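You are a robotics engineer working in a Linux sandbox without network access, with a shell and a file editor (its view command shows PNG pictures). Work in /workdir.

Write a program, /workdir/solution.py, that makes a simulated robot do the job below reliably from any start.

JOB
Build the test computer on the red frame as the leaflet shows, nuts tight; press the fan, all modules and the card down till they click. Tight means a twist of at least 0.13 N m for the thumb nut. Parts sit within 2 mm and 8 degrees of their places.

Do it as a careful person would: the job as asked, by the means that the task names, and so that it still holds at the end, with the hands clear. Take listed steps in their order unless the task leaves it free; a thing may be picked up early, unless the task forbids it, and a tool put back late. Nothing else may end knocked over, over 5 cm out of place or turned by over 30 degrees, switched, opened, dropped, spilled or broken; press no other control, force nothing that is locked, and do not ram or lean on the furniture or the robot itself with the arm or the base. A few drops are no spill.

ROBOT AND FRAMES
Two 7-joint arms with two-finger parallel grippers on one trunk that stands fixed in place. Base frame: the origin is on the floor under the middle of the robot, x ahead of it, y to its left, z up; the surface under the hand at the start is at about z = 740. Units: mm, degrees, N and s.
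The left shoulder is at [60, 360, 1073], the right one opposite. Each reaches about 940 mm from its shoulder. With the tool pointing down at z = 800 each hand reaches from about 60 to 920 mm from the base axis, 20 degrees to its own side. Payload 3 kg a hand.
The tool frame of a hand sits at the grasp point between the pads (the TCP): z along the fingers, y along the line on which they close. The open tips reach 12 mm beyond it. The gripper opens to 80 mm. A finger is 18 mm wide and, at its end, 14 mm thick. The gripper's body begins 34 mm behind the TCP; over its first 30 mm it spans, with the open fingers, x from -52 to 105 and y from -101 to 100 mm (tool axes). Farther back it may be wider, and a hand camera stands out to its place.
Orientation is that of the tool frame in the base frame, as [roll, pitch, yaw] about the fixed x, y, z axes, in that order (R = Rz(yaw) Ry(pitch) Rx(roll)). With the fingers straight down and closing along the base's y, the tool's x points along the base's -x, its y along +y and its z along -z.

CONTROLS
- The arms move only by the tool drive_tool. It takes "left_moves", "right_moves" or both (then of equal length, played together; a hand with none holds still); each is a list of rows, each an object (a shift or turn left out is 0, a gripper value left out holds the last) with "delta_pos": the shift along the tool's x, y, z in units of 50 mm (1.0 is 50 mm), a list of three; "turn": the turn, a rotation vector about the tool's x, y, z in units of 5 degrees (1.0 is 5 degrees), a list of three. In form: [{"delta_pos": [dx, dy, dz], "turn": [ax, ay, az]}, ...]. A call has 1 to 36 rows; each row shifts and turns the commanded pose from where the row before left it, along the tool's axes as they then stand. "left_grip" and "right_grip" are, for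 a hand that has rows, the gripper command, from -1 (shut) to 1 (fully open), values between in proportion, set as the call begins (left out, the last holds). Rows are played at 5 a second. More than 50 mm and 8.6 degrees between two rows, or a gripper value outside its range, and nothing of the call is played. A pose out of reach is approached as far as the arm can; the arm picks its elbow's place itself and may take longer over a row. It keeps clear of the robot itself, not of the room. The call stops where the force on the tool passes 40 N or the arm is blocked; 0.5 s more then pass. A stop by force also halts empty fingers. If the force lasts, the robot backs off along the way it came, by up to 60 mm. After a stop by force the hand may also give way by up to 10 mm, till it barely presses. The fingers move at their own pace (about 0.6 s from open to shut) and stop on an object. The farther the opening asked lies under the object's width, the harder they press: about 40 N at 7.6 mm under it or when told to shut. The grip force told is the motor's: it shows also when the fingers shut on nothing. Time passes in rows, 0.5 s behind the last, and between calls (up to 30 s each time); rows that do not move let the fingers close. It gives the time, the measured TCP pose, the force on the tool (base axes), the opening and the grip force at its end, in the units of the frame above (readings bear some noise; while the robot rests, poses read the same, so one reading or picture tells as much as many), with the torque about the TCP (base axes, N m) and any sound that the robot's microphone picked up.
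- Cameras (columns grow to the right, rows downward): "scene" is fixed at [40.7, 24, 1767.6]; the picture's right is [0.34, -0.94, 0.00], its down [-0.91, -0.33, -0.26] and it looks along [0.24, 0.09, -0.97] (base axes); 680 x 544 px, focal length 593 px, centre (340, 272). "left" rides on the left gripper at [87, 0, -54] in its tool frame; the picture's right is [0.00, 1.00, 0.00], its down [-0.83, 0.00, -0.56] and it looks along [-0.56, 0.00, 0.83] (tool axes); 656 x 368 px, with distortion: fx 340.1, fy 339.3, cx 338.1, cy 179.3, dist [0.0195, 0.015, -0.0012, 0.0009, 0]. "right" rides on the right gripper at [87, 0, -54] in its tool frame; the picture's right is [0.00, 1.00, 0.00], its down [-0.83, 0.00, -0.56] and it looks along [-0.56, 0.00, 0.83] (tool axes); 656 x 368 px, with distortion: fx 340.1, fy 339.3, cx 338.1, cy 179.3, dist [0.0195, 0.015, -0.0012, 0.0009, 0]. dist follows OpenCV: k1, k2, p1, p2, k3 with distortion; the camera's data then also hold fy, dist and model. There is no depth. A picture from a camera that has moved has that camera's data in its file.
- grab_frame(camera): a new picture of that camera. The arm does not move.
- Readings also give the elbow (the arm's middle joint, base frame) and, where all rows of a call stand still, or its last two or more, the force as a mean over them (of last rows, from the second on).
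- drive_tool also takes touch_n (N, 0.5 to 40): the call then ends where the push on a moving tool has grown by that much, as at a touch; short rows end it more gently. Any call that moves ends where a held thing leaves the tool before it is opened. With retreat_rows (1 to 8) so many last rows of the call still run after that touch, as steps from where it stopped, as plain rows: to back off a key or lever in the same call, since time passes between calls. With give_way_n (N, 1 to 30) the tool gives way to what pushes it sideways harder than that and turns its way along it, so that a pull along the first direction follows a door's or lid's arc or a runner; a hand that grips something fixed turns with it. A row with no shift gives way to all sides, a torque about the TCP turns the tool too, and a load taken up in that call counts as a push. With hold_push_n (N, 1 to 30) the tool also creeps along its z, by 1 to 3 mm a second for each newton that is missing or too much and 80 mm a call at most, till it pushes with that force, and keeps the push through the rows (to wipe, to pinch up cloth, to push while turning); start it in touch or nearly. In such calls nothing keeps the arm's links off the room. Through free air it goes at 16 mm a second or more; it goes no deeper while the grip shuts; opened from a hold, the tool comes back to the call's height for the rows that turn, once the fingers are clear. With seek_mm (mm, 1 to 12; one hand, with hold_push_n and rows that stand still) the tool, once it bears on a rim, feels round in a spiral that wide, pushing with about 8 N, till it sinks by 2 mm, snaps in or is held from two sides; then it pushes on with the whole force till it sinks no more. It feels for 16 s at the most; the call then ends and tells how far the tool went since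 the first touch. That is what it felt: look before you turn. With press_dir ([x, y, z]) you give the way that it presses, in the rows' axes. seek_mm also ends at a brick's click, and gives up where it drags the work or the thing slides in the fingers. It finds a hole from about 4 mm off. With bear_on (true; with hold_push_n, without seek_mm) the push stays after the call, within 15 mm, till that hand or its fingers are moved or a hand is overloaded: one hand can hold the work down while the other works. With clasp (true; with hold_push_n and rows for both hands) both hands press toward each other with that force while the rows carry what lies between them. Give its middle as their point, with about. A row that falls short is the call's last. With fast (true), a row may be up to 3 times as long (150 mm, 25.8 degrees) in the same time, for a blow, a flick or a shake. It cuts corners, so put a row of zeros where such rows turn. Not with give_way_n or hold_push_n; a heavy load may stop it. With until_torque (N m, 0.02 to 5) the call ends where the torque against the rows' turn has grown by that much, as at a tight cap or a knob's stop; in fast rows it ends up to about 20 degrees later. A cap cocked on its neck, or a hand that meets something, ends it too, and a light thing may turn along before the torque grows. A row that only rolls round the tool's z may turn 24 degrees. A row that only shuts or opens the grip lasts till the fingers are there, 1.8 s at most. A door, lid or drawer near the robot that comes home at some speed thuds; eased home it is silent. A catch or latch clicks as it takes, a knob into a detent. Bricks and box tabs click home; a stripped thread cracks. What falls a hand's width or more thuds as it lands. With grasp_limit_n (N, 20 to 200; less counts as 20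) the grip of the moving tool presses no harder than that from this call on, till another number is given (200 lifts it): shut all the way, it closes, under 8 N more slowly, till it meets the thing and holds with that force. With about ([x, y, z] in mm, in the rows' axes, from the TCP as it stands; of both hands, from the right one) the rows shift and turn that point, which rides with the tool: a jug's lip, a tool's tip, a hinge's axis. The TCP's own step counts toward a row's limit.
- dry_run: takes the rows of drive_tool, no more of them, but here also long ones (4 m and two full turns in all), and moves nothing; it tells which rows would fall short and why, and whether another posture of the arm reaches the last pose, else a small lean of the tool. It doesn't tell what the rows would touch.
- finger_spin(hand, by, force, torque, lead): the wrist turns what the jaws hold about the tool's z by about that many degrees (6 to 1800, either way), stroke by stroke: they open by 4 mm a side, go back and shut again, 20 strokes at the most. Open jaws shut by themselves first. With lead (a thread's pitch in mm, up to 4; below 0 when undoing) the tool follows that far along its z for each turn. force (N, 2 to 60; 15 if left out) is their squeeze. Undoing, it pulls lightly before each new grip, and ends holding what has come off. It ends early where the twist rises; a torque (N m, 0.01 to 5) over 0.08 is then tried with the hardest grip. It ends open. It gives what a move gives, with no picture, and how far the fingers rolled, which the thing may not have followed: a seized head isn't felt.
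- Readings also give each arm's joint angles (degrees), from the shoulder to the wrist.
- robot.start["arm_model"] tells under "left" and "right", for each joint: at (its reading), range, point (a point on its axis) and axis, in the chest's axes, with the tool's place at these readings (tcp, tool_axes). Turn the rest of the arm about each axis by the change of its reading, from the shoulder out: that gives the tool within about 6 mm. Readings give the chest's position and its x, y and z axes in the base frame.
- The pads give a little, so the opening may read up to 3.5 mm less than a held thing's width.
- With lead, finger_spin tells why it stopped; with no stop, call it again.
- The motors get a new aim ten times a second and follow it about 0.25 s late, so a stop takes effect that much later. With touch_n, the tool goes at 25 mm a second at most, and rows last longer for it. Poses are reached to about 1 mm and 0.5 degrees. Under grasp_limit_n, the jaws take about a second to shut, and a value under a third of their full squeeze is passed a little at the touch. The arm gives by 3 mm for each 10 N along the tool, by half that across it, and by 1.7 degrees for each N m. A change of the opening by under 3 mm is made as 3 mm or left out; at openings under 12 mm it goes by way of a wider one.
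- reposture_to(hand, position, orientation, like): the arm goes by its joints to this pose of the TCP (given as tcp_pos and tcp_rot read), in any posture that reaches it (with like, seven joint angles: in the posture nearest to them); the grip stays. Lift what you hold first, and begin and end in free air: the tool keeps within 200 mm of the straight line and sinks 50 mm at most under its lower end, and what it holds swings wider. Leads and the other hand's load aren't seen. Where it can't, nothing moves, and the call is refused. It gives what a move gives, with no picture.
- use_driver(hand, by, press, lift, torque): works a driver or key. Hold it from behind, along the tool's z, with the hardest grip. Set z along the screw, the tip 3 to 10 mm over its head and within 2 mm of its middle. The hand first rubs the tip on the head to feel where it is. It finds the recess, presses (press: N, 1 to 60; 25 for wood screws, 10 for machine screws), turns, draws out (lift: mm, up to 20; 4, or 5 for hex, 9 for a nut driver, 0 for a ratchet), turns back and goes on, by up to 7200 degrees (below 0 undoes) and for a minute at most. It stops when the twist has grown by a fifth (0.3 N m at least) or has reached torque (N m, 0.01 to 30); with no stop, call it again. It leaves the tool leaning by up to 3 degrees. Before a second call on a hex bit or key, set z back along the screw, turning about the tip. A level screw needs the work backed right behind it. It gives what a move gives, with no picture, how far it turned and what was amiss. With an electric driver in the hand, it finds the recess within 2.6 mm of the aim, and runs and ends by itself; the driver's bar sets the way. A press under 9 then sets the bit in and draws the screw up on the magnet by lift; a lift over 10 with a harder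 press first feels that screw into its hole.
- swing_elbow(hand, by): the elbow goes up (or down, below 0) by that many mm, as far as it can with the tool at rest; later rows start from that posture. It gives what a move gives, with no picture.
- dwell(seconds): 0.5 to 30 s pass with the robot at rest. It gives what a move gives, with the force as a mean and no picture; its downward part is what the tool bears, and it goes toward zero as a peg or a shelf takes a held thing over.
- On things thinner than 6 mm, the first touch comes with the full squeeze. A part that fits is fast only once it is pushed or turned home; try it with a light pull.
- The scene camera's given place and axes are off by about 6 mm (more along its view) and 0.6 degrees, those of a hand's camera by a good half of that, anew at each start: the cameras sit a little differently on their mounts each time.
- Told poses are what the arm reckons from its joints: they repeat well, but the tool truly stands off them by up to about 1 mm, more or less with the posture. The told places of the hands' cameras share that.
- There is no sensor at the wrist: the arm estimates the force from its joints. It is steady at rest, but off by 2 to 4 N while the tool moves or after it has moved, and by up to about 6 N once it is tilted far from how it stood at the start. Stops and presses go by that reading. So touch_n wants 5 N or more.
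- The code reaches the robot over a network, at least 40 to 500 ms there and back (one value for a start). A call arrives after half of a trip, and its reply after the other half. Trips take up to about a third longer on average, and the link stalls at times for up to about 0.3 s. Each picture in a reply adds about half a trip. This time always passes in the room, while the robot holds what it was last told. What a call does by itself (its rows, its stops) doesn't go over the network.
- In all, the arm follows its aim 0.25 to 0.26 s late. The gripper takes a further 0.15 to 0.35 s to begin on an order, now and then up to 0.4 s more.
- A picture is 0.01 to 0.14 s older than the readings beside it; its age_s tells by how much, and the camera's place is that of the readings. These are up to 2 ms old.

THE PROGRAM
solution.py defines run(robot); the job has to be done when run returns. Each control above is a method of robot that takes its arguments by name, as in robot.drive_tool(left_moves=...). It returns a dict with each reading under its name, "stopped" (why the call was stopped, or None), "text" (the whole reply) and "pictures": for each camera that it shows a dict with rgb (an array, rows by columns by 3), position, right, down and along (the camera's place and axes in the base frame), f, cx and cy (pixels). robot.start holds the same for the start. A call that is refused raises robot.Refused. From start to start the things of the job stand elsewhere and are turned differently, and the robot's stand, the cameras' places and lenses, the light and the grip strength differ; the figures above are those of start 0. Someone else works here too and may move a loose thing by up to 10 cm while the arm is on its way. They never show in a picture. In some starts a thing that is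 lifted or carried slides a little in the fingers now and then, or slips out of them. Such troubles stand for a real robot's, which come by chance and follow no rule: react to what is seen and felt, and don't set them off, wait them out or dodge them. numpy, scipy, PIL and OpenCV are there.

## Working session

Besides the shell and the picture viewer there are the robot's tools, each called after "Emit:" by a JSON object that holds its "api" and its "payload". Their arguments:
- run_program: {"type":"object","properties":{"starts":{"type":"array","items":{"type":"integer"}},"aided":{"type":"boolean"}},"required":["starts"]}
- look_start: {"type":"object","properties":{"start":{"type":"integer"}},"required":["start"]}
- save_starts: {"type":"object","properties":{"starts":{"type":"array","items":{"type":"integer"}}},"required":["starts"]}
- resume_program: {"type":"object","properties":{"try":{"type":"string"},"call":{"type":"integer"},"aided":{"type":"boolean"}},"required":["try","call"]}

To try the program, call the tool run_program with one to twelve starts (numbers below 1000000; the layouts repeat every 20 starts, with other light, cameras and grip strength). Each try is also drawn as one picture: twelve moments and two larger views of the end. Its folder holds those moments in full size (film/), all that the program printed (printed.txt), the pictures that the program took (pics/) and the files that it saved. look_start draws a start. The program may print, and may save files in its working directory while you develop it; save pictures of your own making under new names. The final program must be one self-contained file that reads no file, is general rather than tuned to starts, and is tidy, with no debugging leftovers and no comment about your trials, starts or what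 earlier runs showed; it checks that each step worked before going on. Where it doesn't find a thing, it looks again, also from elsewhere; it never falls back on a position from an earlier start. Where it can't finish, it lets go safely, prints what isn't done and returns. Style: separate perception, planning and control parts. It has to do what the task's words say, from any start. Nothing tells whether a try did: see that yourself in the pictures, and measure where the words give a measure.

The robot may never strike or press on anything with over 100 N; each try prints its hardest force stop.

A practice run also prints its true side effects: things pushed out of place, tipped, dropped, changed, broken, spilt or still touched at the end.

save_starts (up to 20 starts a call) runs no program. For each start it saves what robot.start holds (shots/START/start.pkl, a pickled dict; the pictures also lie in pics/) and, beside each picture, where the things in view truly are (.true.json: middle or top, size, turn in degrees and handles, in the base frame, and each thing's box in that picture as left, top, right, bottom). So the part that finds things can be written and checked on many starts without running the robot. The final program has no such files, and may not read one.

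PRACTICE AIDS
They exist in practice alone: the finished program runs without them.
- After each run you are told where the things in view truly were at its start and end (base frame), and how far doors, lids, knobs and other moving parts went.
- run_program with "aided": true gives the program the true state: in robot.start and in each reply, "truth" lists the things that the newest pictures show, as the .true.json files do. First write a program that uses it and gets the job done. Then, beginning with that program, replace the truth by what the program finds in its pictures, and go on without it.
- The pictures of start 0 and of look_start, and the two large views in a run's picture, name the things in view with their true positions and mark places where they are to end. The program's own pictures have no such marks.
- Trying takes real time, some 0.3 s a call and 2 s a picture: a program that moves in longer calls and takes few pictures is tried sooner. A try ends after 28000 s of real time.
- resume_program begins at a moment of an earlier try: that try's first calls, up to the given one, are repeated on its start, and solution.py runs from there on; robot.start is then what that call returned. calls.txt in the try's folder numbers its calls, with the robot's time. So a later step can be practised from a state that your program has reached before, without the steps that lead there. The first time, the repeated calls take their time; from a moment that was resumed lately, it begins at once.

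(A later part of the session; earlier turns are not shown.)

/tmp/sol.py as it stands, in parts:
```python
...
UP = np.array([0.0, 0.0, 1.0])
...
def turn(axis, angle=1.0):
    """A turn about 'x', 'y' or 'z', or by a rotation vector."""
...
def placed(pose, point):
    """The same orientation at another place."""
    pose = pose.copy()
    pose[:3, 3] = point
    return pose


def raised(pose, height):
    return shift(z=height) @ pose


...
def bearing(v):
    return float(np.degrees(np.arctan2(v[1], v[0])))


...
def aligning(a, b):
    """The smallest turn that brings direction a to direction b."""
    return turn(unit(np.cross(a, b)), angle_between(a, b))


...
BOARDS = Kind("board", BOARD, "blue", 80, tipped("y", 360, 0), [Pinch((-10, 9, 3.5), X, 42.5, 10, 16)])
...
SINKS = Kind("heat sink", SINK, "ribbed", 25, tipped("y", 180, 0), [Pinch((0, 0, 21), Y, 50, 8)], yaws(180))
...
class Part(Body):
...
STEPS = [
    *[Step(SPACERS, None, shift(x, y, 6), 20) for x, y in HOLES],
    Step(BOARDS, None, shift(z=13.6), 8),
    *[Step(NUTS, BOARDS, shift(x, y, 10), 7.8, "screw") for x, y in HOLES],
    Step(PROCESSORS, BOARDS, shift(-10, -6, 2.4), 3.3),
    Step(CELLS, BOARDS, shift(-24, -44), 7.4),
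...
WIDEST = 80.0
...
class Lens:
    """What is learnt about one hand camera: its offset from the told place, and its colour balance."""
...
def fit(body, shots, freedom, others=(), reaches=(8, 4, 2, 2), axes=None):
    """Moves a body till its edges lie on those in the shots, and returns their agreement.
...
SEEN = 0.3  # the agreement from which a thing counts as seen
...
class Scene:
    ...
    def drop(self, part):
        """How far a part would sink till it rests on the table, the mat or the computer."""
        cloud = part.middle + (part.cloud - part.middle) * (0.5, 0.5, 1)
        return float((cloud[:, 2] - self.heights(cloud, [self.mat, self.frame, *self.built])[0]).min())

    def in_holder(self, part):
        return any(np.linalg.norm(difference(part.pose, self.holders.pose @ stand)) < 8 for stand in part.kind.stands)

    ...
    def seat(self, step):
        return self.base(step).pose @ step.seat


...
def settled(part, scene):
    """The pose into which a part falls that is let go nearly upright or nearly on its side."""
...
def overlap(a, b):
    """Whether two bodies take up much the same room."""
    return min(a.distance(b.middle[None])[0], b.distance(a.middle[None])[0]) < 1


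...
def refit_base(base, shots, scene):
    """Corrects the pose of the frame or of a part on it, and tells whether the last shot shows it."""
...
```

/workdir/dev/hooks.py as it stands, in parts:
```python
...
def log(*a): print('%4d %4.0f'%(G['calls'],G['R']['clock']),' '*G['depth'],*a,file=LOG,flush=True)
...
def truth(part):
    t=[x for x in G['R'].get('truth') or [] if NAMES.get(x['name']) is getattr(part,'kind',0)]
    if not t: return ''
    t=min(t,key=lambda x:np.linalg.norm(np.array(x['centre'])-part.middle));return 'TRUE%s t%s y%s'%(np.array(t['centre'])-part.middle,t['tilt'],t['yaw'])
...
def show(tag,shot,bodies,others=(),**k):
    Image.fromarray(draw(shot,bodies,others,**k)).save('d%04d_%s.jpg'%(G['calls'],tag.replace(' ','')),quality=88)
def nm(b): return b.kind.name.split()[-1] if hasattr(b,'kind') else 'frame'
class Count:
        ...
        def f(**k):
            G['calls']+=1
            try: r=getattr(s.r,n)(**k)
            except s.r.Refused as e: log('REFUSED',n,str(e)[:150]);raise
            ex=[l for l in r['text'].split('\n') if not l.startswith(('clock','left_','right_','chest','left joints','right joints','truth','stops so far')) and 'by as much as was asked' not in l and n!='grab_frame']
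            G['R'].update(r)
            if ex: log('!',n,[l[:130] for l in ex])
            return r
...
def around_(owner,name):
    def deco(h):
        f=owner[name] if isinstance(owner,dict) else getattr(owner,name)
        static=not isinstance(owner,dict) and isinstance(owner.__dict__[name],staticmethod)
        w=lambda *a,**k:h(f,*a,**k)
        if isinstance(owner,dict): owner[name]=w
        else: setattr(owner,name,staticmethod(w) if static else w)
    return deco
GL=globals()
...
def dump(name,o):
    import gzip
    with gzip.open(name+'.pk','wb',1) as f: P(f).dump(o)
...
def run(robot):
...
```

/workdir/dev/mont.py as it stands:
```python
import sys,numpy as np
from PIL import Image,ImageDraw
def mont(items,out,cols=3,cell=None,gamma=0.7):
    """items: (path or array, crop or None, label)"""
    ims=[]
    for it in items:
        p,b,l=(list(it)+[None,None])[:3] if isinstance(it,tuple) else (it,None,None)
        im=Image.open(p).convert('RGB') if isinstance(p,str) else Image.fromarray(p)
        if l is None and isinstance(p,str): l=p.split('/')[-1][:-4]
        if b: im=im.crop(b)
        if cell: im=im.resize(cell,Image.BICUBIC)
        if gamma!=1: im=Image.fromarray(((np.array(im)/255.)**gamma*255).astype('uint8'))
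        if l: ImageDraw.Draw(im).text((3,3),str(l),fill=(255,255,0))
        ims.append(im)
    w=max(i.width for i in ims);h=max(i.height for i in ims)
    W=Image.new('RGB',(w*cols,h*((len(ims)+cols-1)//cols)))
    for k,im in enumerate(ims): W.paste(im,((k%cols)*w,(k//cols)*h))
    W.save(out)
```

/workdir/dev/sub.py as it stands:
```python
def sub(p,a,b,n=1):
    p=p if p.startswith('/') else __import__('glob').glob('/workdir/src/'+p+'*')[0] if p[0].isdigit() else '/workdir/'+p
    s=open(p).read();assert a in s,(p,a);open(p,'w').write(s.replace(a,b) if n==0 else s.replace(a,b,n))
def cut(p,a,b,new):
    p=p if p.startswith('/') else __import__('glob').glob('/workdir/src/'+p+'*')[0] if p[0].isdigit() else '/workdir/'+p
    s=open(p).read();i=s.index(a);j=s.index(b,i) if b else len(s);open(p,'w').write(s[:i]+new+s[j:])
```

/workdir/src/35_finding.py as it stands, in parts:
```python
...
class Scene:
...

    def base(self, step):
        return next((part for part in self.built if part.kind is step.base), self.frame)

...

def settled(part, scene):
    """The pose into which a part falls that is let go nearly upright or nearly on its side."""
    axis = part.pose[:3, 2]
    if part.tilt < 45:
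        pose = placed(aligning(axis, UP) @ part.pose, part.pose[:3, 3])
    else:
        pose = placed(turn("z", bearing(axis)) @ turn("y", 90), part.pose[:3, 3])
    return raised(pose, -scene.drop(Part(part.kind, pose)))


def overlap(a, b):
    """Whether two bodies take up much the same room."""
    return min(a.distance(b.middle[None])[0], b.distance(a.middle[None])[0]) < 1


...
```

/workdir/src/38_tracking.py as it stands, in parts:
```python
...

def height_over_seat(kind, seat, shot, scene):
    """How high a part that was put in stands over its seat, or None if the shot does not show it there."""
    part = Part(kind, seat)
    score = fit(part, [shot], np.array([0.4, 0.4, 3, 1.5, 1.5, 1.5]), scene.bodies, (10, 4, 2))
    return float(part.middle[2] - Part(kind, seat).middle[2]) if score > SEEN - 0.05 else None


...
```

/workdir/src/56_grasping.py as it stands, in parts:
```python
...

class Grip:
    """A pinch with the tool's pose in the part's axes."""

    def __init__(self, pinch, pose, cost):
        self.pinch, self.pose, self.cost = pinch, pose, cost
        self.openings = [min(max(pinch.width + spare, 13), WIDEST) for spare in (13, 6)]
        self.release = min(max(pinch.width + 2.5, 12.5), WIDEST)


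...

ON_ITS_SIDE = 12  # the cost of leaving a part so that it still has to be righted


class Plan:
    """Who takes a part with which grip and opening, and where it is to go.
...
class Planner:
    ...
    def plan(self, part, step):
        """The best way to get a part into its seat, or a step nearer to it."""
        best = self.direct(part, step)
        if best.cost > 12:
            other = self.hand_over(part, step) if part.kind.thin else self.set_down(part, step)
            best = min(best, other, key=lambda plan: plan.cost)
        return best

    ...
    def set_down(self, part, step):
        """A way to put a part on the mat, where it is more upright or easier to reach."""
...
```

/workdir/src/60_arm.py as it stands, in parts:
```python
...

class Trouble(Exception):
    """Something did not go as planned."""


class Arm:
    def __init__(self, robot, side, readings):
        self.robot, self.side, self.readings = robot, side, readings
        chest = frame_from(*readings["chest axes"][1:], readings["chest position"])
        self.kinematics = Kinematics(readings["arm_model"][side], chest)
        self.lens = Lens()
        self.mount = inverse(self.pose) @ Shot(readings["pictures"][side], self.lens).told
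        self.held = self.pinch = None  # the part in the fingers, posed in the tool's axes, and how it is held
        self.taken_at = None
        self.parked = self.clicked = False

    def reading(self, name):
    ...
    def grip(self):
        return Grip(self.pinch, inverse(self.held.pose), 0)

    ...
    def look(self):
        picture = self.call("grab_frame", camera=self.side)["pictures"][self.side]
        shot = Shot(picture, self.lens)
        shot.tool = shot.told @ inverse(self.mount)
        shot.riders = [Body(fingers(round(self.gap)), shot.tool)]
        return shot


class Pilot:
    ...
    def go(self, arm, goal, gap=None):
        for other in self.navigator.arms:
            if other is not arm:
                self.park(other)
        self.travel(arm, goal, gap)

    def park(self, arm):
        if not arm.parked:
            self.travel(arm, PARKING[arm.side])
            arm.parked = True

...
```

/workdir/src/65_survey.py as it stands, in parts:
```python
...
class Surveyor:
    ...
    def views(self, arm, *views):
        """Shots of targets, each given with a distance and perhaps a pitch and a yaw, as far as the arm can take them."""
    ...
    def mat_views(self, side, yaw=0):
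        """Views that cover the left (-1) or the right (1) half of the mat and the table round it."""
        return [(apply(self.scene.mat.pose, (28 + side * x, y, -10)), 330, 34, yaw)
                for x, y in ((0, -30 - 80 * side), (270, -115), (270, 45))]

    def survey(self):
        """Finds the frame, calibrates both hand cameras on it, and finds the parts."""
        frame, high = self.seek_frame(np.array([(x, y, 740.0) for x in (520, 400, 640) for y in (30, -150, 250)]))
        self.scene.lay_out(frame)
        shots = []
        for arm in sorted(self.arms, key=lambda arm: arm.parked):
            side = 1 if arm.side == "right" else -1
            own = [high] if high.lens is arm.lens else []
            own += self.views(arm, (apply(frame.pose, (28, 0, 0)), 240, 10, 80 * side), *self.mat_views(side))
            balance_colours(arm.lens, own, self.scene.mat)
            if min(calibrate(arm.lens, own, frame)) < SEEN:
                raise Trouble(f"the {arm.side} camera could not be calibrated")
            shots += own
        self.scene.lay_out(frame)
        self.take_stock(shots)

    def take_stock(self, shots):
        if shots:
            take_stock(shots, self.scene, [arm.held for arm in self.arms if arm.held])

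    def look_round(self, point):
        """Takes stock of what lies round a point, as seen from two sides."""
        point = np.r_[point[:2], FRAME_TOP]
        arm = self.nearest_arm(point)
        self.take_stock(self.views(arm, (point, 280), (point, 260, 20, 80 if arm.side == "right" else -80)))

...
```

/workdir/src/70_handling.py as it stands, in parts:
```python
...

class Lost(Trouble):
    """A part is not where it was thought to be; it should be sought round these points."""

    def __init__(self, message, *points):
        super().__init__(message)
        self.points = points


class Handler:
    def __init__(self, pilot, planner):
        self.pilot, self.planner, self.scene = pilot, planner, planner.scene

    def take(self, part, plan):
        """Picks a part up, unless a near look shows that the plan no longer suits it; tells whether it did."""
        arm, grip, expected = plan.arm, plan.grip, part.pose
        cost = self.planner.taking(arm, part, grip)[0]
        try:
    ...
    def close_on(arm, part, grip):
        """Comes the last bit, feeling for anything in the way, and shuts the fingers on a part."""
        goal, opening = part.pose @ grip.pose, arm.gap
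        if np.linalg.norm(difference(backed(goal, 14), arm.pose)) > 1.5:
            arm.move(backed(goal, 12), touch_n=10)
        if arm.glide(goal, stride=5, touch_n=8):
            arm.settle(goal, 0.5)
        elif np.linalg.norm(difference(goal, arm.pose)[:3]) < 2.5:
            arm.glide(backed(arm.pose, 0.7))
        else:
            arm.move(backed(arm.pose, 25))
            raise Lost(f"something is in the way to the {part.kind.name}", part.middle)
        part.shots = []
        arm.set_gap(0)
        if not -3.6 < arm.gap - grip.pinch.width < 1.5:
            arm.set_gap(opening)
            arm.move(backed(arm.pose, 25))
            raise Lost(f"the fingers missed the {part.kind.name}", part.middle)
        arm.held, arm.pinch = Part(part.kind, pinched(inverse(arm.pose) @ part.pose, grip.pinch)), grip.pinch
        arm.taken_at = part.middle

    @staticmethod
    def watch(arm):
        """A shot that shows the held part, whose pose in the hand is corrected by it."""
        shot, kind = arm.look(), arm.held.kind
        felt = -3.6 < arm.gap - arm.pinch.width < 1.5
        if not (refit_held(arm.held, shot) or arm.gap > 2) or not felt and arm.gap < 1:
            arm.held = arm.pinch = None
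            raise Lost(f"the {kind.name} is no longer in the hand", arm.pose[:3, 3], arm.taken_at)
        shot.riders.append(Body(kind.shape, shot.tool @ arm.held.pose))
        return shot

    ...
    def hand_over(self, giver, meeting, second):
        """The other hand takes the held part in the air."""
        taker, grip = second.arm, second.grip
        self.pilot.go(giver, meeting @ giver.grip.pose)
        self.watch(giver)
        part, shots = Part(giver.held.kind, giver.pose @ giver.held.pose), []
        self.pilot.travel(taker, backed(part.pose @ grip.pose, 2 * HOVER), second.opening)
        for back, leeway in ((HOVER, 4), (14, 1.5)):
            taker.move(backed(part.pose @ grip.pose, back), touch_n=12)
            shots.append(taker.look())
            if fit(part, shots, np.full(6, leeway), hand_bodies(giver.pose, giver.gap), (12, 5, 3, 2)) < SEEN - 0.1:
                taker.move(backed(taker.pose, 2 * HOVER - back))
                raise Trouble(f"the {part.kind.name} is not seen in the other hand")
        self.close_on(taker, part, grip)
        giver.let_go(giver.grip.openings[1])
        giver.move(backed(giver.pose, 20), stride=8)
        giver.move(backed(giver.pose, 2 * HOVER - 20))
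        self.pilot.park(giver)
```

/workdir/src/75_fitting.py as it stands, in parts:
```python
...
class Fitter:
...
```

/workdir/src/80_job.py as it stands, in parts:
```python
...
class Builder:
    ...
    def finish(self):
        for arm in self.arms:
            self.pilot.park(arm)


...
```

```bash
cd /workdir && cat src/75_fitting.py src/80_job.py dev/hooks.py dev/mk dev/sub.py dev/dm.py
```

```text
# ----------------------------------------------------------------------------
# Control, fourth part: putting a held part in its seat and making it fast
# ----------------------------------------------------------------------------

HUNT = [(0, 0), (1, 0), (-1, 0), (0, 0), (0, 0.9), (0, -0.9), (0, 0), (1.8, 0), (-1.8, 0),
        (0, 0), (1, 0.9), (-1, -0.9), (0, 0), (1, -0.9), (-1, 0.9)]
PITCH = 0.7  # of the studs' thread
TWIST = 0.22  # N m, well over what counts as tight
STROKE = 288


class Fitter:
    def __init__(self, handler):
        self.handler, self.pilot, self.planner, self.scene = handler, handler.pilot, handler.planner, handler.scene

    def put(self, arm, step):
        """Puts the held part in, makes it fast, lets it go, and checks it by eye."""
        cost, alike = self.planner.seating(arm, arm.grip, step, arm.pose)
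        if cost == np.inf:
            raise Trouble(f"the {step.kind.name} cannot be put in as it is held")
        self.enter(arm, step, alike)
        if step.fastening == "screw":
            self.screw(arm, step)
        elif step.fastening == "click":
            self.press(arm, step, alike)
        elif self.left_to_go(arm, step) > 1.5:
            self.push(arm, step, 25)
        self.leave(arm, step, alike)

    def goal(self, arm, step, alike, height=0.0):
        return raised(self.scene.seat(step) @ alike @ arm.grip.pose, height)

    def left_to_go(self, arm, step):
        """How high the held part stands over its seat."""
        middle = step.kind.shape.bounds.mean(0)
        return float(apply(arm.pose @ arm.held.pose, middle)[2] - apply(self.scene.seat(step), middle)[2])

    def sight(self, arm, step, shots):
        """Looks at the held part and at what it is to go on."""
        shots = [*shots, self.handler.watch(arm)]
        base = self.scene.base(step)
        if not refit_base(self.scene.base(STEPS[-1]) if step.base else base, shots, self.scene):
            raise Astray("the computer is not where it was")
        return shots

    def push(self, arm, step, force, stride=2.0, beyond=None):
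        """Goes straight down till the part is pressed with this force."""
        way = self.left_to_go(arm, step) + (0.3 * force + 1.5 if beyond is None else beyond)
        arm.drive(arm.rows_to(raised(arm.pose, -way), stride), touch_n=force)

    def enter(self, arm, step, alike):
        """Brings the part into the mouth of its seat, trying close beside it where it meets a rim."""
        self.pilot.go(arm, self.goal(arm, step, alike, step.mouth + 45))
        shots = self.sight(arm, step, [])
        for tried, (x, y) in enumerate(HUNT):
            if (x, y) == (0, 0):
                arm.move(self.goal(arm, step, alike, step.mouth + 5), stride=20, touch_n=20)
                shots = self.sight(arm, step, shots if tried == 0 else [])
            goal = self.goal(arm, step, alike, step.mouth + 3)
            along = unit(np.cross(goal[:3, 1], -UP))
            arm.settle(shift(*x * along + y * goal[:3, 1]) @ goal)
            self.push(arm, step, 14)
            if self.left_to_go(arm, step) < max(step.mouth - 2.4, 1.7):
                return
            arm.move(raised(arm.pose, 4))
        arm.move(raised(arm.pose, 30))
        raise Trouble(f"the {step.kind.name} does not go in")

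    def press(self, arm, step, alike):
        """Presses the part down over its middle, harder and harder, till it clicks."""
        central = step.kind.pinches[0]
        if arm.pinch.cost > 0:
            part, release = Part(step.kind, arm.pose @ arm.held.pose), arm.grip.release
            arm.set_gap(release)
            arm.move(shift(*apply(part.pose, central.pose[:3, 3]) - apply(part.pose, arm.pinch.pose[:3, 3])) @ arm.pose,
                     stride=10, touch_n=15)
            arm.set_gap(0)
            arm.held, arm.pinch = Part(step.kind, inverse(arm.pose) @ part.pose), central
        arm.clicked = False
        for force, stride in ((26, 2), (38, 2), (38, 4), (38, 7)):
            self.push(arm, step, force, stride, 0.3 * force + 4 * stride)
            if arm.clicked:
                return
        arm.move(raised(arm.pose, step.mouth + 20), stride=5)
        raise Trouble(f"the {step.kind.name} does not click")

    def screw(self, arm, step):
        """Runs the nut down its stud in long strokes of the wrist, then tightens it."""
        nut, width = apply(arm.pose @ arm.held.pose, (0, 0, 0)), arm.pinch.width
        spare = self.left_to_go(arm, step)

        def upright(height):
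            return arm.rows_to(frame_from(arm.pose[:3, 1], -UP, nut + height * UP))

        def roll(angle):
            count = int(abs(angle) / 24.01) + 1
            return [{"turn": [0, 0, angle / count / 5]}] * count

        arm.let_go(width + 5.5)
        height = 11.0
        for _ in range(int((min(spare, 4.6) - 0.8) / PITCH * 360 / STROKE)):
            back = arm.kinematics.high[6] - 30 - arm.angles[6]
            if not arm.drive([{}] + upright(height) + roll(-back), gap=width + 5.5):
                raise Trouble("the fingers caught on something at the nut")
            arm.settle(frame_from(arm.pose[:3, 1], -UP, nut + height * UP), 0.6)
            if not arm.drive([{}, {}] + roll(STROKE), gap=width - 3, until_torque=0.35):
                break
            height -= PITCH * STROKE / 360
        arm.drive([{}] + upright(height) + roll(arm.angles[6]), gap=width + 5.5)
        for _ in range(3):
            reply = arm.call("finger_spin", hand=arm.side, by=1080, lead=PITCH, torque=TWIST)
            if "torque asked" in str(reply["stopped"]) + reply["text"]:
                return
        raise Trouble("the nut does not get tight")

    def leave(self, arm, step, alike):
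        """Lets the part go, and looks whether it sits in its seat."""
        if arm.held:
            arm.let_go(arm.grip.release)
        arm.move(raised(arm.pose, 15), stride=5, touch_n=25)
        arm.move(raised(arm.pose, 35))
        shot = arm.look()
        part = Part(step.kind, self.scene.seat(step) @ alike)
        self.scene.built.append(part)
        refit_base(self.scene.base(STEPS[-1]), [shot], self.scene)
        self.scene.built.remove(part)
        height = height_over_seat(step.kind, part.pose, shot, self.scene)
        if height is None or height > 2:
            raise Lost(f"the {step.kind.name} does not sit in its seat", part.middle)
        self.scene.built.append(part)


class Astray(Trouble):
    """The frame has been moved."""
# ----------------------------------------------------------------------------
# The job
# ----------------------------------------------------------------------------

class Builder:
    def __init__(self, robot):
        readings = dict(robot.start)
        self.arms = [Arm(robot, side, readings) for side in ("right", "left")]
        self.scene = Scene()
        navigator = Navigator(self.scene, self.arms)
        self.pilot, self.planner = Pilot(navigator), Planner(navigator)
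        self.surveyor, self.handler = Surveyor(self.pilot), Handler(self.pilot, self.planner)
        self.fitter = Fitter(self.handler)

    def build(self):
        steps = list(STEPS)
        try:
            self.surveyor.survey()
            while steps:
                self.do(steps[0])
                steps.pop(0)
        except Trouble as trouble:
            print(f"Stopped: {trouble}. Not put in: {', '.join(step.kind.name for step in steps)}.")
        self.finish()

    def do(self, step):
        """Goes on with a step, whatever happens on the way, till its part is in or the tries are used up."""
        self.planner.failed, cause = [], None
        for attempt in range(14):
            try:
                self.recover(cause)
                cause = None
                if self.advance(step, attempt):
                    return
            except Trouble as trouble:
                cause = trouble
        raise cause or Trouble(f"the {step.kind.name} could not be brought to its seat")

    def advance(self, step, attempt):
        """Takes the next action toward a step, and tells whether that finished it."""
        arm = next((arm for arm in self.arms if arm.held), None)
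        if arm is None:
            part, plan = self.choose(step, attempt)
            arm = plan.arm
            if not self.handler.take(part, plan):
                return False
            if plan.rest is not None:
                self.handler.set_down(arm, plan.rest)
                return False
            if plan.meeting is not None:
                self.handler.hand_over(arm, plan.meeting, plan.second)
                arm = plan.second.arm
        self.fitter.put(arm, step)
        return True

    def choose(self, step, attempt):
        """The part to use for a step, and the plan for it."""
        if not any(part.kind is step.kind for part in self.scene.loose):
            self.surveyor.search(step.kind, 30 * (attempt % 4))
        seat, best = self.scene.seat(step)[:3, 3], (np.inf, None, None)
        parts = [part for part in self.scene.loose if part.kind is step.kind]
        for part in sorted(parts, key=lambda part: np.linalg.norm(part.middle - seat) + 500 * (part.tilt > 20)):
            plan = self.planner.plan(part, step)
            best = min(best, (plan.cost + 10 * max(0.55 - part.score, 0), part, plan), key=lambda entry: entry[0])
            if best[0] < 4:
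                break
        if best[1] is None:
            raise Lost(f"no {step.kind.name} is in sight and within reach", *[part.middle for part in parts])
        return best[1:]

    def recover(self, trouble):
        """Looks again at what a trouble has put in doubt."""
        if isinstance(trouble, Astray):
            self.surveyor.find_computer()
        elif isinstance(trouble, Lost):
            for point in trouble.points:
                self.surveyor.look_round(point)
                if len(self.scene.loose) + len(self.scene.built) == len(STEPS):
                    break

    def finish(self):
        for arm in self.arms:
            self.pilot.park(arm)


def run(robot):
    Builder(robot).build()
# ---- dev hooks (not in the final program) ----
import pickle,time,traceback,os
from PIL import Image
LOG=open('log.txt','w');G=dict(calls=0,n=0,t0=time.time(),depth=0)
np.set_printoptions(precision=1,suppress=True,linewidth=200)
def log(*a): print('%4d %4.0f'%(G['calls'],G['R']['clock']),' '*G['depth'],*a,file=LOG,flush=True)
NAMES={'nylon spacer':SPACERS,'thumb nut':NUTS,'blue main board':BOARDS,'processor':PROCESSORS,'alloy heat sink':SINKS,'test drive':DRIVES,'clock cell':CELLS,'cooler fan':FANS,'green memory module':MEMORIES,'power module':POWERS,'network card':CARDS}
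def truth(part):
    t=[x for x in G['R'].get('truth') or [] if NAMES.get(x['name']) is getattr(part,'kind',0)]
    if not t: return ''
    t=min(t,key=lambda x:np.linalg.norm(np.array(x['centre'])-part.middle));return 'TRUE%s t%s y%s'%(np.array(t['centre'])-part.middle,t['tilt'],t['yaw'])
def draw(shot,bodies,others=(),zoom=(480,320),pad=25):
    T=[Trace(shot,b,list(others)+list(bodies)+shot.riders) for b in bodies]
    px=np.concatenate([shot.project(apply(t.body.pose,t.local)) for t in T])
    if len(px): lo=np.maximum(px.min(0)-pad,0).astype(int);hi=np.minimum(px.max(0)+pad,shot.size).astype(int)
    else: lo,hi=np.zeros(2,int),shot.size
    zoom=min(zoom[0]/(hi-lo)[0],zoom[1]/(hi-lo)[1])
    im=(np.clip(shot.raw*shot.lens.balance,0,1)**0.75*255).astype('uint8')[lo[1]:hi[1],lo[0]:hi[0]]
    im=cv2.resize(im,None,fx=zoom,fy=zoom,interpolation=cv2.INTER_CUBIC)
    for t in T:
        if not len(t.local): continue
        t.search(2);e=t.errors()[0];p=(shot.project(apply(t.body.pose,t.local))-lo+0.5)*zoom-0.5
        for q,ee,w,wo in zip(p,e,t.weight,t.worth):
            cv2.circle(im,(int(round(q[0])),int(round(q[1]))),1,(0,255,0) if abs(ee)<1 and w>0.3*wo else (255,0,255),-1 if wo>0.5 else 1)
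    return im
def show(tag,shot,bodies,others=(),**k):
    Image.fromarray(draw(shot,bodies,others,**k)).save('d%04d_%s.jpg'%(G['calls'],tag.replace(' ','')),quality=88)
def nm(b): return b.kind.name.split()[-1] if hasattr(b,'kind') else 'frame'
class Count:
    def __init__(s,r,start): s.r=r;s.start=start;s.Refused=r.Refused
    def __getattr__(s,n):
        def f(**k):
            G['calls']+=1
            try: r=getattr(s.r,n)(**k)
            except s.r.Refused as e: log('REFUSED',n,str(e)[:150]);raise
            ex=[l for l in r['text'].split('\n') if not l.startswith(('clock','left_','right_','chest','left joints','right joints','truth','stops so far')) and 'by as much as was asked' not in l and n!='grab_frame']
            G['R'].update(r)
            if ex: log('!',n,[l[:130] for l in ex])
            return r
        return f
def around_(owner,name):
    def deco(h):
        f=owner[name] if isinstance(owner,dict) else getattr(owner,name)
        static=not isinstance(owner,dict) and isinstance(owner.__dict__[name],staticmethod)
        w=lambda *a,**k:h(f,*a,**k)
        if isinstance(owner,dict): owner[name]=w
        else: setattr(owner,name,staticmethod(w) if static else w)
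    return deco
GL=globals()
@around_(GL,'calibrate')
def _(f,lens,shots,level):
    r=f(lens,shots,level);log('calib %.2f %.2f'%r,difference(lens.offset,np.eye(4)),level.pose[:3,3],'%.2f'%bearing(level.pose[:3,0]),len(shots));return r
@around_(GL,'take_stock')
def _(f,shots,scene,held):
    dump('stock%04d'%G['calls'],(shots,scene,held));old=list(scene.loose);f(shots,scene,held)
    log('stock -',[nm(p) for p in old if p not in scene.loose],'+',' '.join('%s(%d,%d t%d s%d)'%(nm(p),*p.middle[:2],p.tilt,p.score*100) for p in scene.loose if p not in old),'n',len(scene.loose)+len(scene.built)+len(held))
@around_(GL,'relocate')
def _(f,part,shot,scene,anew=True):
    if DUMP: dump('reloc%04d'%G['calls'],(part,shot,scene,anew))
    p=part.pose;r=f(part,shot,scene,anew);log('reloc',nm(part),'%.2f'%seen_in(shot,part,scene.bodies),difference(part.pose,p),'t%d'%part.tilt,truth(part));show('r_'+nm(part),shot,[part],scene.bodies);return r
@around_(GL,'refit_held')
def _(f,held,shot):
    if DUMP: dump('held%04d'%G['calls'],(held,shot))
    p=held.pose;r=f(held,shot);h=shot.seen_from_tool();log('held %.2f'%seen_in(h,held,[]),difference(held.pose,p),held.pose[:3,3]);show('h_'+nm(held),h,[held]);return r
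@around_(GL,'refit_base')
def _(f,base,shots,scene):
    if DUMP: dump('base%04d'%G['calls'],(base,shots,scene))
    p=base.pose;r=f(base,shots,scene);d=difference(base.pose,p);log('base',nm(base),'%.2f'%seen_in(shots[-1],base,scene.bodies),d[[0,1,2,5]],'total',difference(scene.frame.pose,scene.mat.pose)[[0,1,2,5]]);show('b_'+nm(base),shots[-1],[base],scene.bodies,zoom=(800,450));return r
@around_(GL,'height_over_seat')
def _(f,kind,seat,shot,scene):
    if DUMP: dump('seat%04d'%G['calls'],(kind,seat,shot,scene))
    r=f(kind,seat,shot,scene);p=Part(kind,raised(seat,r or 0));log('over seat',r and round(r,1),'%.2f'%seen_in(shot,p,scene.bodies),truth(Part(kind,seat)));show('s_'+nm(p),shot,[p],scene.bodies);return r
@around_(Handler,'take')
def _(f,s,part,plan):
    t=part.pose@plan.grip.pose;log('take',nm(part),part.middle,'t%d'%part.tilt,plan.arm.side,'cost %.1f lean %d open %d'%(plan.cost,lean_of(t),plan.opening),'rest'*(plan.rest is not None),'handover'*(plan.meeting is not None));return f(s,part,plan)
@around_(Handler,'close_on')
def _(f,arm,part,grip):
    try: return f(arm,part,grip)
    finally: log('closed gap',arm.gap,difference(arm.pose,part.pose@grip.pose)[:3],'F',arm.reading('force'))
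@around_(Fitter,'push')
def _(f,s,arm,step,force,*a):
    p=arm.pose;f(s,arm,step,force,*a);log('push',force,*a[:1],'left %.1f'%s.left_to_go(arm,step),'drift',difference(arm.pose,p)[:2],'F',arm.reading('force'),'gap',arm.gap)
@around_(Fitter,'screw')
def _(f,s,arm,step):
    if SCREW: return f(s,arm,step)
@around_(Fitter,'leave')
def _(f,s,arm,step,alike):
    try: f(s,arm,step,alike)
    except Lost:
        if SCREW or step.kind is not NUTS: raise
        s.scene.built.append(Part(NUTS,raised(s.scene.seat(step),4.4)))
@around_(Builder,'advance')
def _(f,s,step,attempt):
    try: return f(s,step,attempt)
    except Trouble as t: log('TROUBLE',type(t).__name__,t);raise
@around_(Builder,'recover')
def _(f,s,t):
    try: return f(s,t)
    except Trouble as t: log('TROUBLE in recovery',t);raise
class P(pickle.Pickler):
    def persistent_id(s,o):
        if isinstance(o,(Kind,Shape,Pinch)):
            return IDS.get(id(o))
    def reducer_override(s,o):
        if isinstance(o,Shot):
            d=dict(o.__dict__);d['raw']=(d['raw']*255+.5).astype('uint8') if d['raw'].dtype!=np.uint8 else d['raw'];return (dict,(dict(d,_cls='Shot'),))
        if isinstance(o,(Body,Lens,Scene,Shape)): return (dict,(dict(o.__dict__,_cls=type(o).__name__),))
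        return NotImplemented
OBJ={k:v for k,v in GL.items() if isinstance(v,(Kind,Shape))};IDS={id(v):k for k,v in OBJ.items()}
def dump(name,o):
    import gzip
    with gzip.open(name+'.pk','wb',1) as f: P(f).dump(o)
def load(path):
    import gzip
    u=pickle.Unpickler.__new__(type('U',(pickle.Unpickler,),{'persistent_load':lambda s,k:OBJ[k]}));u.__init__(gzip.open(path));memo={}
    def fix(o):
        if id(o) in memo: return memo[id(o)][0]
        if isinstance(o,dict) and '_cls' in o:
            n=object.__new__(GL[o['_cls']]);memo[id(o)]=n,o;n.__dict__.update({k:fix(v) for k,v in o.items() if k!='_cls'})
            if isinstance(n,Shot): n.raw=n.raw.astype(np.float32)/255
            return n
        return type(o)(map(fix,o)) if isinstance(o,(list,tuple)) else o
    return fix(u.load())
@around_(Builder,'do')
def _(f,s,step):
    i=STEPS.index(step)
    if i<G.get('first',0) or i>LAST or i in SKIP: return
    for p in s.scene.loose: p.shots=[]
    dump('state%02d'%i,(i,G['calls'],s.scene,[(a.lens,a.mount,a.parked) for a in s.arms],[G['R'][k] for k in KEEP]))
    log('=== step',i,step.kind.name,'real %d'%(time.time()-G['t0']));G['depth']=1
    try: return f(s,step)
    finally: G['depth']=0
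KEEP=['arm_model']
@around_(Surveyor,'survey')
def _(f,s):
    if not RESUME: return f(s)
    G['first'],G['calls'],sc,A,_=load(RESUME);s.scene.__dict__.update(sc.__dict__)
    for a,(l,m,p) in zip(s.arms,A): a.lens,a.mount,a.parked=l,m,p
def run(robot):
    st=dict(robot.start)
    if RESUME:
        st=pickle.load(open(os.path.dirname(RESUME)+'/start.pkl','rb'));pics=st['pictures'];st.update(robot.start);st['pictures']=pics
    pickle.dump(st,open('start.pkl','wb'));G['R']=dict(st)
    try:
        b=Builder(Count(robot,st));G['b']=b;b.build();log('END real %d'%(time.time()-G['t0']))
    except Exception: log(traceback.format_exc());raise
#!/bin/bash
# mk [SCREW=0] [LAST=4] [SKIP=5,6] [RESUME=runs/x/stateNN.pk] [DUMP=0] [EXTRA=file]: builds solution.py with the dev hooks
cd /workdir; SCREW=1;LAST=99;SKIP=;RESUME=;DUMP=1;EXTRA=
for a in "$@"; do eval "$a"; done
[ -n "$RESUME" ] && RESUME=$(realpath $RESUME)
echo "SCREW=$SCREW;LAST=$LAST;SKIP=[$SKIP];RESUME='$RESUME';DUMP=$DUMP" > /tmp/flags.py
dev/build.sh solution.py /tmp/flags.py dev/hooks.py $EXTRA; python3 -m pyflakes solution.py 2>/dev/null | grep -i undefined; python3 -c "import ast;ast.parse(open('solution.py').read())"
def sub(p,a,b,n=1):
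    p=p if p.startswith('/') else __import__('glob').glob('/workdir/src/'+p+'*')[0] if p[0].isdigit() else '/workdir/'+p
    s=open(p).read();assert a in s,(p,a);open(p,'w').write(s.replace(a,b) if n==0 else s.replace(a,b,n))
def cut(p,a,b,new):
    p=p if p.startswith('/') else __import__('glob').glob('/workdir/src/'+p+'*')[0] if p[0].isdigit() else '/workdir/'+p
    s=open(p).read();i=s.index(a);j=s.index(b,i) if b else len(s);open(p,'w').write(s[:i]+new+s[j:])
import sys,glob,re;sys.path.insert(0,'/workdir/dev')
from mont import mont
from PIL import Image
import numpy as np
d=sys.argv[3] if len(sys.argv)>3 else sorted(glob.glob('/workdir/runs/*'))[-1]
if not d.startswith('/'): d=sorted(glob.glob('/workdir/runs/'+d+'*'))[-1]
fs=[f for f in sorted(glob.glob(d+'/d[0-9]*.jpg')) if re.search(sys.argv[1],f.split('/')[-1])]
cols=int(sys.argv[2]) if len(sys.argv)>2 else 4
w=1900//cols;it=[]
for f in fs[:cols*cols+cols]:
    im=Image.open(f);s=min(w/im.width,w*0.66/im.height);it.append((np.array(im.resize((int(im.width*s),int(im.height*s)),Image.BICUBIC)),None,f.split('/')[-1][:-4]))
mont(it,'/tmp/m1.png',cols=cols,gamma=1)
```

```bash
cd /workdir && cat > /tmp/ed.py <<'E'
from sub import *
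# errors together
sub('60','''class Trouble(Exception):
    """Something did not go as planned."""
''','''class Trouble(Exception):
    """Something did not go as planned."""


class Astray(Trouble):
    """The frame is not where it was."""


class Lost(Trouble):
    """A part is not where it was thought to be; it should be sought round these points."""

    def __init__(self, message, *points):
        super().__init__(message)
        self.points = points
''')
sub('60','self.taken_at = None','self.home = None  # where the held part can be put back')
cut('70','class Lost(Trouble)','class Handler','')
cut('75','\n\nclass Astray',None,'')
sub('56','''ON_ITS_SIDE = 12  # the cost of leaving a part so that it still has to be righted


''','')
sub('56','class Grip:','''ON_ITS_SIDE = 12  # the cost of leaving a part so that it still has to be righted


class Grip:''')
sub('70','        arm.taken_at = part.middle\n','        arm.home = part.pose\n')
sub('70','arm.pose[:3, 3], arm.taken_at)','arm.pose[:3, 3], arm.home[:3, 3])')
sub('70','''        self.close_on(taker, part, grip)
''','''        self.close_on(taker, part, grip)
        taker.home = self.scene.free_stand(part.kind)
''')
sub('35','''    def base(self, step):''','''    def free_stand(self, kind):
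        stands = [Part(kind, self.holders.pose @ stand) for stand in kind.stands]
        return min(stands, key=lambda stand: sum(overlap(stand, part) for part in self.loose)).pose

    @property
    def landmark(self):
        """What shows best where the computer is."""
        return next((part for part in self.built if part.kind is BOARDS), self.frame)

    def base(self, step):''')
cut('35','def settled(','def overlap(','''def settled(part, scene):
    """The pose into which a part falls that is let go nearly upright, upside down or on its side."""
    axis = part.pose[:3, 2]
    if scene.in_holder(part):
        return part.pose
    if abs(axis[2]) > 0.7:
        pose = aligning(axis, UP * axis[2]) @ part.pose
    else:
        pose = turn("z", bearing(axis)) @ turn("y", 90) if part.kind.round else part.pose
    pose = placed(pose, part.pose[:3, 3])
    return raised(pose, -scene.drop(Part(part.kind, pose)))


''')
cut('38','def height_over_seat','def take_stock','''def sits(part, shot, scene):
    """Whether a shot shows a part in its seat on the computer."""
    landmark = scene.landmark
    scene.built.append(part)
    found = refit_base(landmark, [shot], scene)
    scene.built.remove(part)
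    seen = Part(part.kind, part.pose)
    score = fit(seen, [shot], np.array([0.8, 0.8, 2.5, 2, 2, 2]), scene.bodies, (6, 4, 2))
    return found and score > SEEN - 0.05 and np.linalg.norm(seen.middle - part.middle) < 2 and seen.tilt < 5


''')
sub('75','''    def __init__(self, handler):
        self.handler, self.pilot, self.planner, self.scene = handler, handler.pilot, handler.planner, handler.scene
''','''    def __init__(self, handler, surveyor):
        self.handler, self.surveyor = handler, surveyor
        self.pilot, self.planner, self.scene = handler.pilot, handler.planner, handler.scene

    def preview(self, arm, grip, step):
        """Looks at the frame with the empty hand, from where that will hold the board, which hides the frame."""
        shots = []
        for height in (130, 60):
            self.pilot.go(arm, raised(self.scene.seat(step) @ grip.pose, height), WIDEST)
            shots.append(arm.look())
            if not refit_base(self.scene.frame, shots, self.scene):
                raise Astray("the frame is not where it was")
''')
sub('75','''        if not refit_base(self.scene.base(STEPS[-1]) if step.base else base, shots, self.scene):
            raise Astray("the computer is not where it was")
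''','''        if step.kind is not BOARDS and not refit_base(self.scene.landmark if step.base else base, shots, self.scene):
            raise Astray("the computer is not where it was")
        if step.base is SINKS:
            fit(base, shots, np.array([0.5, 0.5, 0.1, 0.1, 0.1, 1.0]), self.scene.bodies, (4, 2))
''')
cut('75','''        shot = arm.look()
        part = Part(step.kind, self.scene.seat(step) @ alike)''',None,'''        part = Part(step.kind, self.scene.seat(step) @ alike)
        if not sits(part, arm.look(), self.scene):
            for view in ((130 + part.shape.radius, 34, 0), (130 + part.shape.radius, 10, 70 * arm.inward)):
                if any(sits(part, shot, self.scene) for shot in self.surveyor.views(arm, (part.middle, *view))):
                    break
            else:
                raise Lost(f"the {step.kind.name} does not sit in its seat", part.middle)
        self.scene.built.append(part)
''')
sub('60','''        self.lens = Lens()
''','''        self.inward = 1 if side == "right" else -1  # the sense of a yaw toward the other arm
        self.lens = Lens()
''')
sub('65','''            side = 1 if arm.side == "right" else -1
            own = [high]''','''            own = [high]''')
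sub('65','240, 10, 80 * side), *self.mat_views(side))','240, 10, 80 * arm.inward), *self.mat_views(arm.inward))')
sub('65','80 if arm.side == "right" else -80','80 * arm.inward')
sub('65','''            side = 1 if arm.side == "right" else -1
            self.take_stock(self.views(arm, *self.mat_views(side, side * yaw)))''','''            self.take_stock(self.views(arm, *self.mat_views(arm.inward, arm.inward * yaw)))''')
sub('80','Fitter(self.handler)','Fitter(self.handler, self.surveyor)')
sub('80','''            arm = plan.arm
''','''            arm = plan.arm
            if step.kind is BOARDS and plan.rest is None:
                self.fitter.preview(arm, plan.grip, step)
''')
cut('80','    def finish(self):','def run(','''    def finish(self):
        """Puts back what is still held, and takes the hands away."""
        for arm in self.arms:
            try:
                if arm.held:
                    self.handler.set_down(arm, arm.home)
                self.pilot.park(arm)
            except Trouble as trouble:
                print(f"The {arm.side} hand is not clear: {trouble}.")


''')
cut('dev/hooks.py',"@around_(GL,'height_over_seat')","@around_(Handler,'take')",'''@around_(GL,'sits')
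def _(f,part,shot,scene):
    if DUMP: dump('seat%04d'%G['calls'],(part,shot,scene))
    r=f(part,shot,scene);p=Part(part.kind,part.pose);s=fit(p,[shot],np.array([0.8,0.8,2.5,2,2,2]),scene.bodies,(6,4,2));log('sits',r,'%.2f'%s,p.middle-part.middle,'t%.1f'%p.tilt,truth(part));show('s_'+nm(p),shot,[p],scene.bodies);return r
''')
E
dev/py /tmp/ed.py && dev/mk SCREW=0 && cat dev/build.sh dev/py
```

```text
#!/bin/bash
# build.sh out [extra files]: concatenates src
cd /workdir; out=$1; shift
python3 - "$out" "$@" <<'P'
import sys,glob
fs=sorted(glob.glob('src/*.py'))+sys.argv[2:]
open(sys.argv[1],'w').write('\n\n\n'.join(open(f).read().strip('\n') for f in fs)+'\n')
P
#!/bin/bash
PYTHONPATH=/workdir/dev:$PYTHONPATH exec python3 "$@"
```

Emit:
{"api": "run_program", "payload": {"starts": [26,37,39,20], "aided": true}}

```text
start 26: the program ran to its end; ended at 443 s after 211 calls; force stops 1, the hardest at 40 N; side effects: none; picture: runs/021_start26/film.png
truly, at the start (base frame, mm): nylon spacer middle [422.0, 153.0, 754.0], turned 45.0 degrees; nylon spacer middle [450.0, 383.0, 746.0], turned -5.0 degrees; nylon spacer middle [322.0, 216.0, 746.0], turned -70.0 degrees; nylon spacer middle [401.0, -111.0, 754.0], turned 40.0 degrees; blue main board middle [549.0, 252.0, 770.0], turned -90.0 degrees; processor middle [391.0, 310.0, 757.0], turned -85.0 degrees; alloy heat sink middle [355.0, 85.0, 763.0], turned 25.0 degrees; test drive middle [566.0, -282.0, 783.0], turned -90.0 degrees; clock cell middle [516.0, -325.0, 758.0], turned 0.0 degrees; thumb nut middle [322.0, -294.0, 749.0], turned -103.0 degrees; thumb nut middle [323.0, -48.0, 747.0], turned -51.0 degrees; thumb nut middle [381.0, 168.0, 755.0], turned 143.0 degrees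; thumb nut middle [352.0, -135.0, 755.0], turned -147.0 degrees; cooler fan middle [637.0, -345.0, 757.0], turned -5.0 degrees; green memory module middle [561.0, -180.0, 764.0], turned 0.0 degrees; green memory module middle [561.0, -226.0, 764.0], turned 0.0 degrees
truly, at the end (base frame, mm): nylon spacer middle [605.0, 106.0, 764.0], turned 34.0 degrees; nylon spacer middle [450.0, 383.0, 746.0], turned -5.0 degrees; nylon spacer middle [448.0, 106.0, 764.0], turned -67.0 degrees; nylon spacer middle [603.0, -50.0, 764.0], turned 33.0 degrees; blue main board middle [549.0, 252.0, 770.0], turned -90.0 degrees; processor middle [391.0, 310.0, 757.0], turned -85.0 degrees; alloy heat sink middle [355.0, 85.0, 763.0], turned 25.0 degrees; test drive middle [566.0, -282.0, 783.0], turned -90.0 degrees; clock cell middle [516.0, -325.0, 758.0], turned 0.0 degrees; thumb nut middle [322.0, -294.0, 749.0], turned -103.0 degrees; thumb nut middle [323.0, -48.0, 747.0], turned -51.0 degrees; thumb nut middle [381.0, 168.0, 755.0], turned 143.0 degrees; thumb nut middle [352.0, -135.0, 755.0], turned -147.0 degrees; cooler fan middle [637.0, -345.0, 757.0], turned -5.0 degrees; green memory module middle [561.0, -180.0, 764.0], turned 0.0 degrees; green memory module middle [561.0, -226.0, 764.0], turned 0.0 degrees
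Stopped: the left arm was stopped in its swing. Not put in: spacer, board, thumb nut, thumb nut, thumb nut, thumb nut, processor, clock cell, heat sink, fan, memory module, memory module, drive, card, power module.

start 37: the program ran to its end; ended at 1214 s after 773 calls; force stops 2, the hardest at 40 N; side effects: none; picture: runs/021_start37/film.png
truly, at the start (base frame, mm): nylon spacer middle [355.0, 412.0, 746.0], turned 43.0 degrees; nylon spacer middle [336.0, 230.0, 754.0], turned 112.0 degrees; nylon spacer middle [327.0, -215.0, 754.0], turned 41.0 degrees; nylon spacer middle [542.0, 11.0, 754.0], turned 146.0 degrees; blue main board middle [449.0, 302.0, 770.0], turned -90.0 degrees; processor middle [291.0, 360.0, 757.0], turned -85.0 degrees; alloy heat sink middle [264.0, 260.0, 763.0], turned -81.0 degrees; test drive middle [466.0, -232.0, 783.0], turned -90.0 degrees; clock cell middle [416.0, -275.0, 758.0], turned 0.0 degrees; thumb nut middle [223.0, -9.0, 747.0], turned -118.0 degrees; thumb nut middle [320.0, -126.0, 755.0], turned -23.0 degrees; thumb nut middle [560.0, -156.0, 747.0], turned 178.0 degrees; thumb nut middle [263.0, 84.0, 755.0], turned -151.0 degrees; cooler fan middle [275.0, -316.0, 753.0], turned 144.0 degrees; green memory module middle [461.0, -130.0, 764.0], turned 0.0 degrees; green memory module middle [461.0, -176.0, 764.0], turned 0.0 degrees
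truly, at the end (base frame, mm): nylon spacer middle [348.0, 157.0, 764.0], turned 98.0 degrees; nylon spacer middle [503.0, 157.0, 764.0], turned 149.0 degrees; blue main board middle [425.0, 79.0, 785.0], turned -90.0 degrees; processor middle [419.0, 89.0, 776.0], turned -90.0 degrees; alloy heat sink middle [264.0, 261.0, 763.0], turned -81.0 degrees; test drive middle [464.0, -231.0, 783.0], turned -90.0 degrees; clock cell middle [414.0, -274.0, 758.0], turned 0.0 degrees; thumb nut middle [347.0, 157.0, 783.0], turned -111.0 degrees; thumb nut middle [347.0, 1.0, 783.0], turned -38.0 degrees; thumb nut middle [503.0, 0.0, 783.0], turned 147.0 degrees; thumb nut middle [503.0, 156.0, 783.0], turned -127.0 degrees; cooler fan middle [274.0, -315.0, 753.0], turned 145.0 degrees; green memory module middle [460.0, -130.0, 764.0], turned 0.0 degrees; green memory module middle [460.0, -176.0, 764.0], turned 0.0 degrees; power module middle [272.0, -187.0, 768.0], turned -90.0 degrees; network card middle [203.0, -206.0, 746.0], turned 60.0 degrees
Stopped: the fingers missed the clock cell. Not put in: clock cell, heat sink, fan, memory module, memory module, drive, card, power module.

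start 39: the program ran to its end; ended at 382 s after 157 calls; force stops 1, the hardest at 40 N; side effects: none; picture: runs/021_start39/film.png
truly, at the start (base frame, mm): nylon spacer middle [337.0, -48.0, 754.0], turned -41.0 degrees; nylon spacer middle [397.0, 311.0, 746.0], turned -15.0 degrees; nylon spacer middle [275.0, -21.0, 746.0], turned -126.0 degrees; nylon spacer middle [409.0, -224.0, 754.0], turned 170.0 degrees; blue main board middle [499.0, 202.0, 770.0], turned -90.0 degrees; processor middle [341.0, 260.0, 757.0], turned -85.0 degrees; alloy heat sink middle [317.0, 183.0, 763.0], turned 148.0 degrees; test drive middle [516.0, -332.0, 783.0], turned -90.0 degrees; clock cell middle [466.0, -375.0, 758.0], turned 0.0 degrees; thumb nut middle [271.0, 53.0, 747.0], turned -8.0 degrees; thumb nut middle [321.0, 82.0, 755.0], turned -123.0 degrees; thumb nut middle [317.0, -10.0, 755.0], turned 86.0 degrees; thumb nut middle [353.0, -13.0, 755.0], turned -6.0 degrees; cooler fan middle [375.0, -408.0, 754.0], turned 174.0 degrees; green memory module middle [511.0, -230.0, 764.0], turned 0.0 degrees; green memory module middle [511.0, -276.0, 764.0], turned 0.0 degrees
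truly, at the end (base frame, mm): nylon spacer middle [337.0, -48.0, 754.0], turned -41.0 degrees; nylon spacer middle [555.0, 56.0, 764.0], turned -32.0 degrees; nylon spacer middle [398.0, 56.0, 764.0], turned -121.0 degrees; nylon spacer middle [554.0, -101.0, 764.0], turned 156.0 degrees; blue main board middle [499.0, 202.0, 770.0], turned -90.0 degrees; processor middle [341.0, 260.0, 757.0], turned -85.0 degrees; alloy heat sink middle [317.0, 183.0, 763.0], turned 148.0 degrees; test drive middle [516.0, -332.0, 783.0], turned -90.0 degrees; clock cell middle [466.0, -375.0, 758.0], turned 0.0 degrees; thumb nut middle [271.0, 53.0, 747.0], turned -8.0 degrees; thumb nut middle [321.0, 82.0, 755.0], turned -123.0 degrees; thumb nut middle [317.0, -10.0, 755.0], turned 86.0 degrees; thumb nut middle [353.0, -13.0, 755.0], turned -6.0 degrees; cooler fan middle [375.0, -408.0, 754.0], turned 174.0 degrees; green memory module middle [511.0, -230.0, 764.0], turned 0.0 degrees; green memory module middle [511.0, -276.0, 764.0], turned 0.0 degrees
Stopped: no spacer is in sight and within reach. Not put in: spacer, board, thumb nut, thumb nut, thumb nut, thumb nut, processor, clock cell, heat sink, fan, memory module, memory module, drive, card, power module.

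start 20: the program ran to its end; ended at 378 s after 217 calls; force stops 0; side effects: none; picture: runs/021_start20/film.png
truly, at the start (base frame, mm): nylon spacer middle [277.0, 190.0, 754.0], turned -158.0 degrees; nylon spacer middle [220.0, 426.0, 746.0], turned -26.0 degrees; nylon spacer middle [230.0, 196.0, 746.0], turned 102.0 degrees; nylon spacer middle [331.0, 3.0, 754.0], turned 88.0 degrees; blue main board middle [443.0, 469.0, 772.0], turned 82.0 degrees; processor middle [291.0, 460.0, 757.0], turned -85.0 degrees; alloy heat sink middle [281.0, 353.0, 763.0], turned -19.0 degrees; test drive middle [466.0, -132.0, 783.0], turned -90.0 degrees; clock cell middle [416.0, -175.0, 758.0], turned 0.0 degrees; thumb nut middle [243.0, 474.0, 755.0], turned 38.0 degrees; thumb nut middle [242.0, -154.0, 755.0], turned 40.0 degrees; thumb nut middle [305.0, 79.0, 755.0], turned 171.0 degrees; thumb nut middle [225.0, -4.0, 747.0], turned -32.0 degrees; cooler fan middle [351.0, -208.0, 754.0], turned 4.0 degrees; green memory module middle [461.0, -30.0, 764.0], turned 0.0 degrees; green memory module middle [461.0, -76.0, 764.0], turned 0.0 degrees
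truly, at the end (base frame, mm): nylon spacer middle [505.0, 256.0, 764.0], turned -157.0 degrees; nylon spacer middle [220.0, 426.0, 746.0], turned -26.0 degrees; nylon spacer middle [348.0, 256.0, 764.0], turned 93.0 degrees; nylon spacer middle [505.0, 100.0, 764.0], turned 101.0 degrees; blue main board middle [443.0, 469.0, 772.0], turned 82.0 degrees; processor middle [291.0, 460.0, 757.0], turned -85.0 degrees; alloy heat sink middle [281.0, 353.0, 763.0], turned -19.0 degrees; test drive middle [466.0, -132.0, 783.0], turned -90.0 degrees; clock cell middle [416.0, -175.0, 758.0], turned 0.0 degrees; thumb nut middle [243.0, 474.0, 755.0], turned 38.0 degrees; thumb nut middle [242.0, -154.0, 755.0], turned 40.0 degrees; thumb nut middle [305.0, 79.0, 755.0], turned 171.0 degrees; thumb nut middle [225.0, -4.0, 747.0], turned -32.0 degrees; cooler fan middle [351.0, -208.0, 754.0], turned 4.0 degrees; green memory module middle [461.0, -30.0, 764.0], turned 0.0 degrees; green memory module middle [461.0, -76.0, 764.0], turned 0.0 degrees
Stopped: the right arm found no way. Not put in: spacer, board, thumb nut, thumb nut, thumb nut, thumb nut, processor, clock cell, heat sink, fan, memory module, memory module, drive, card, power module.
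```

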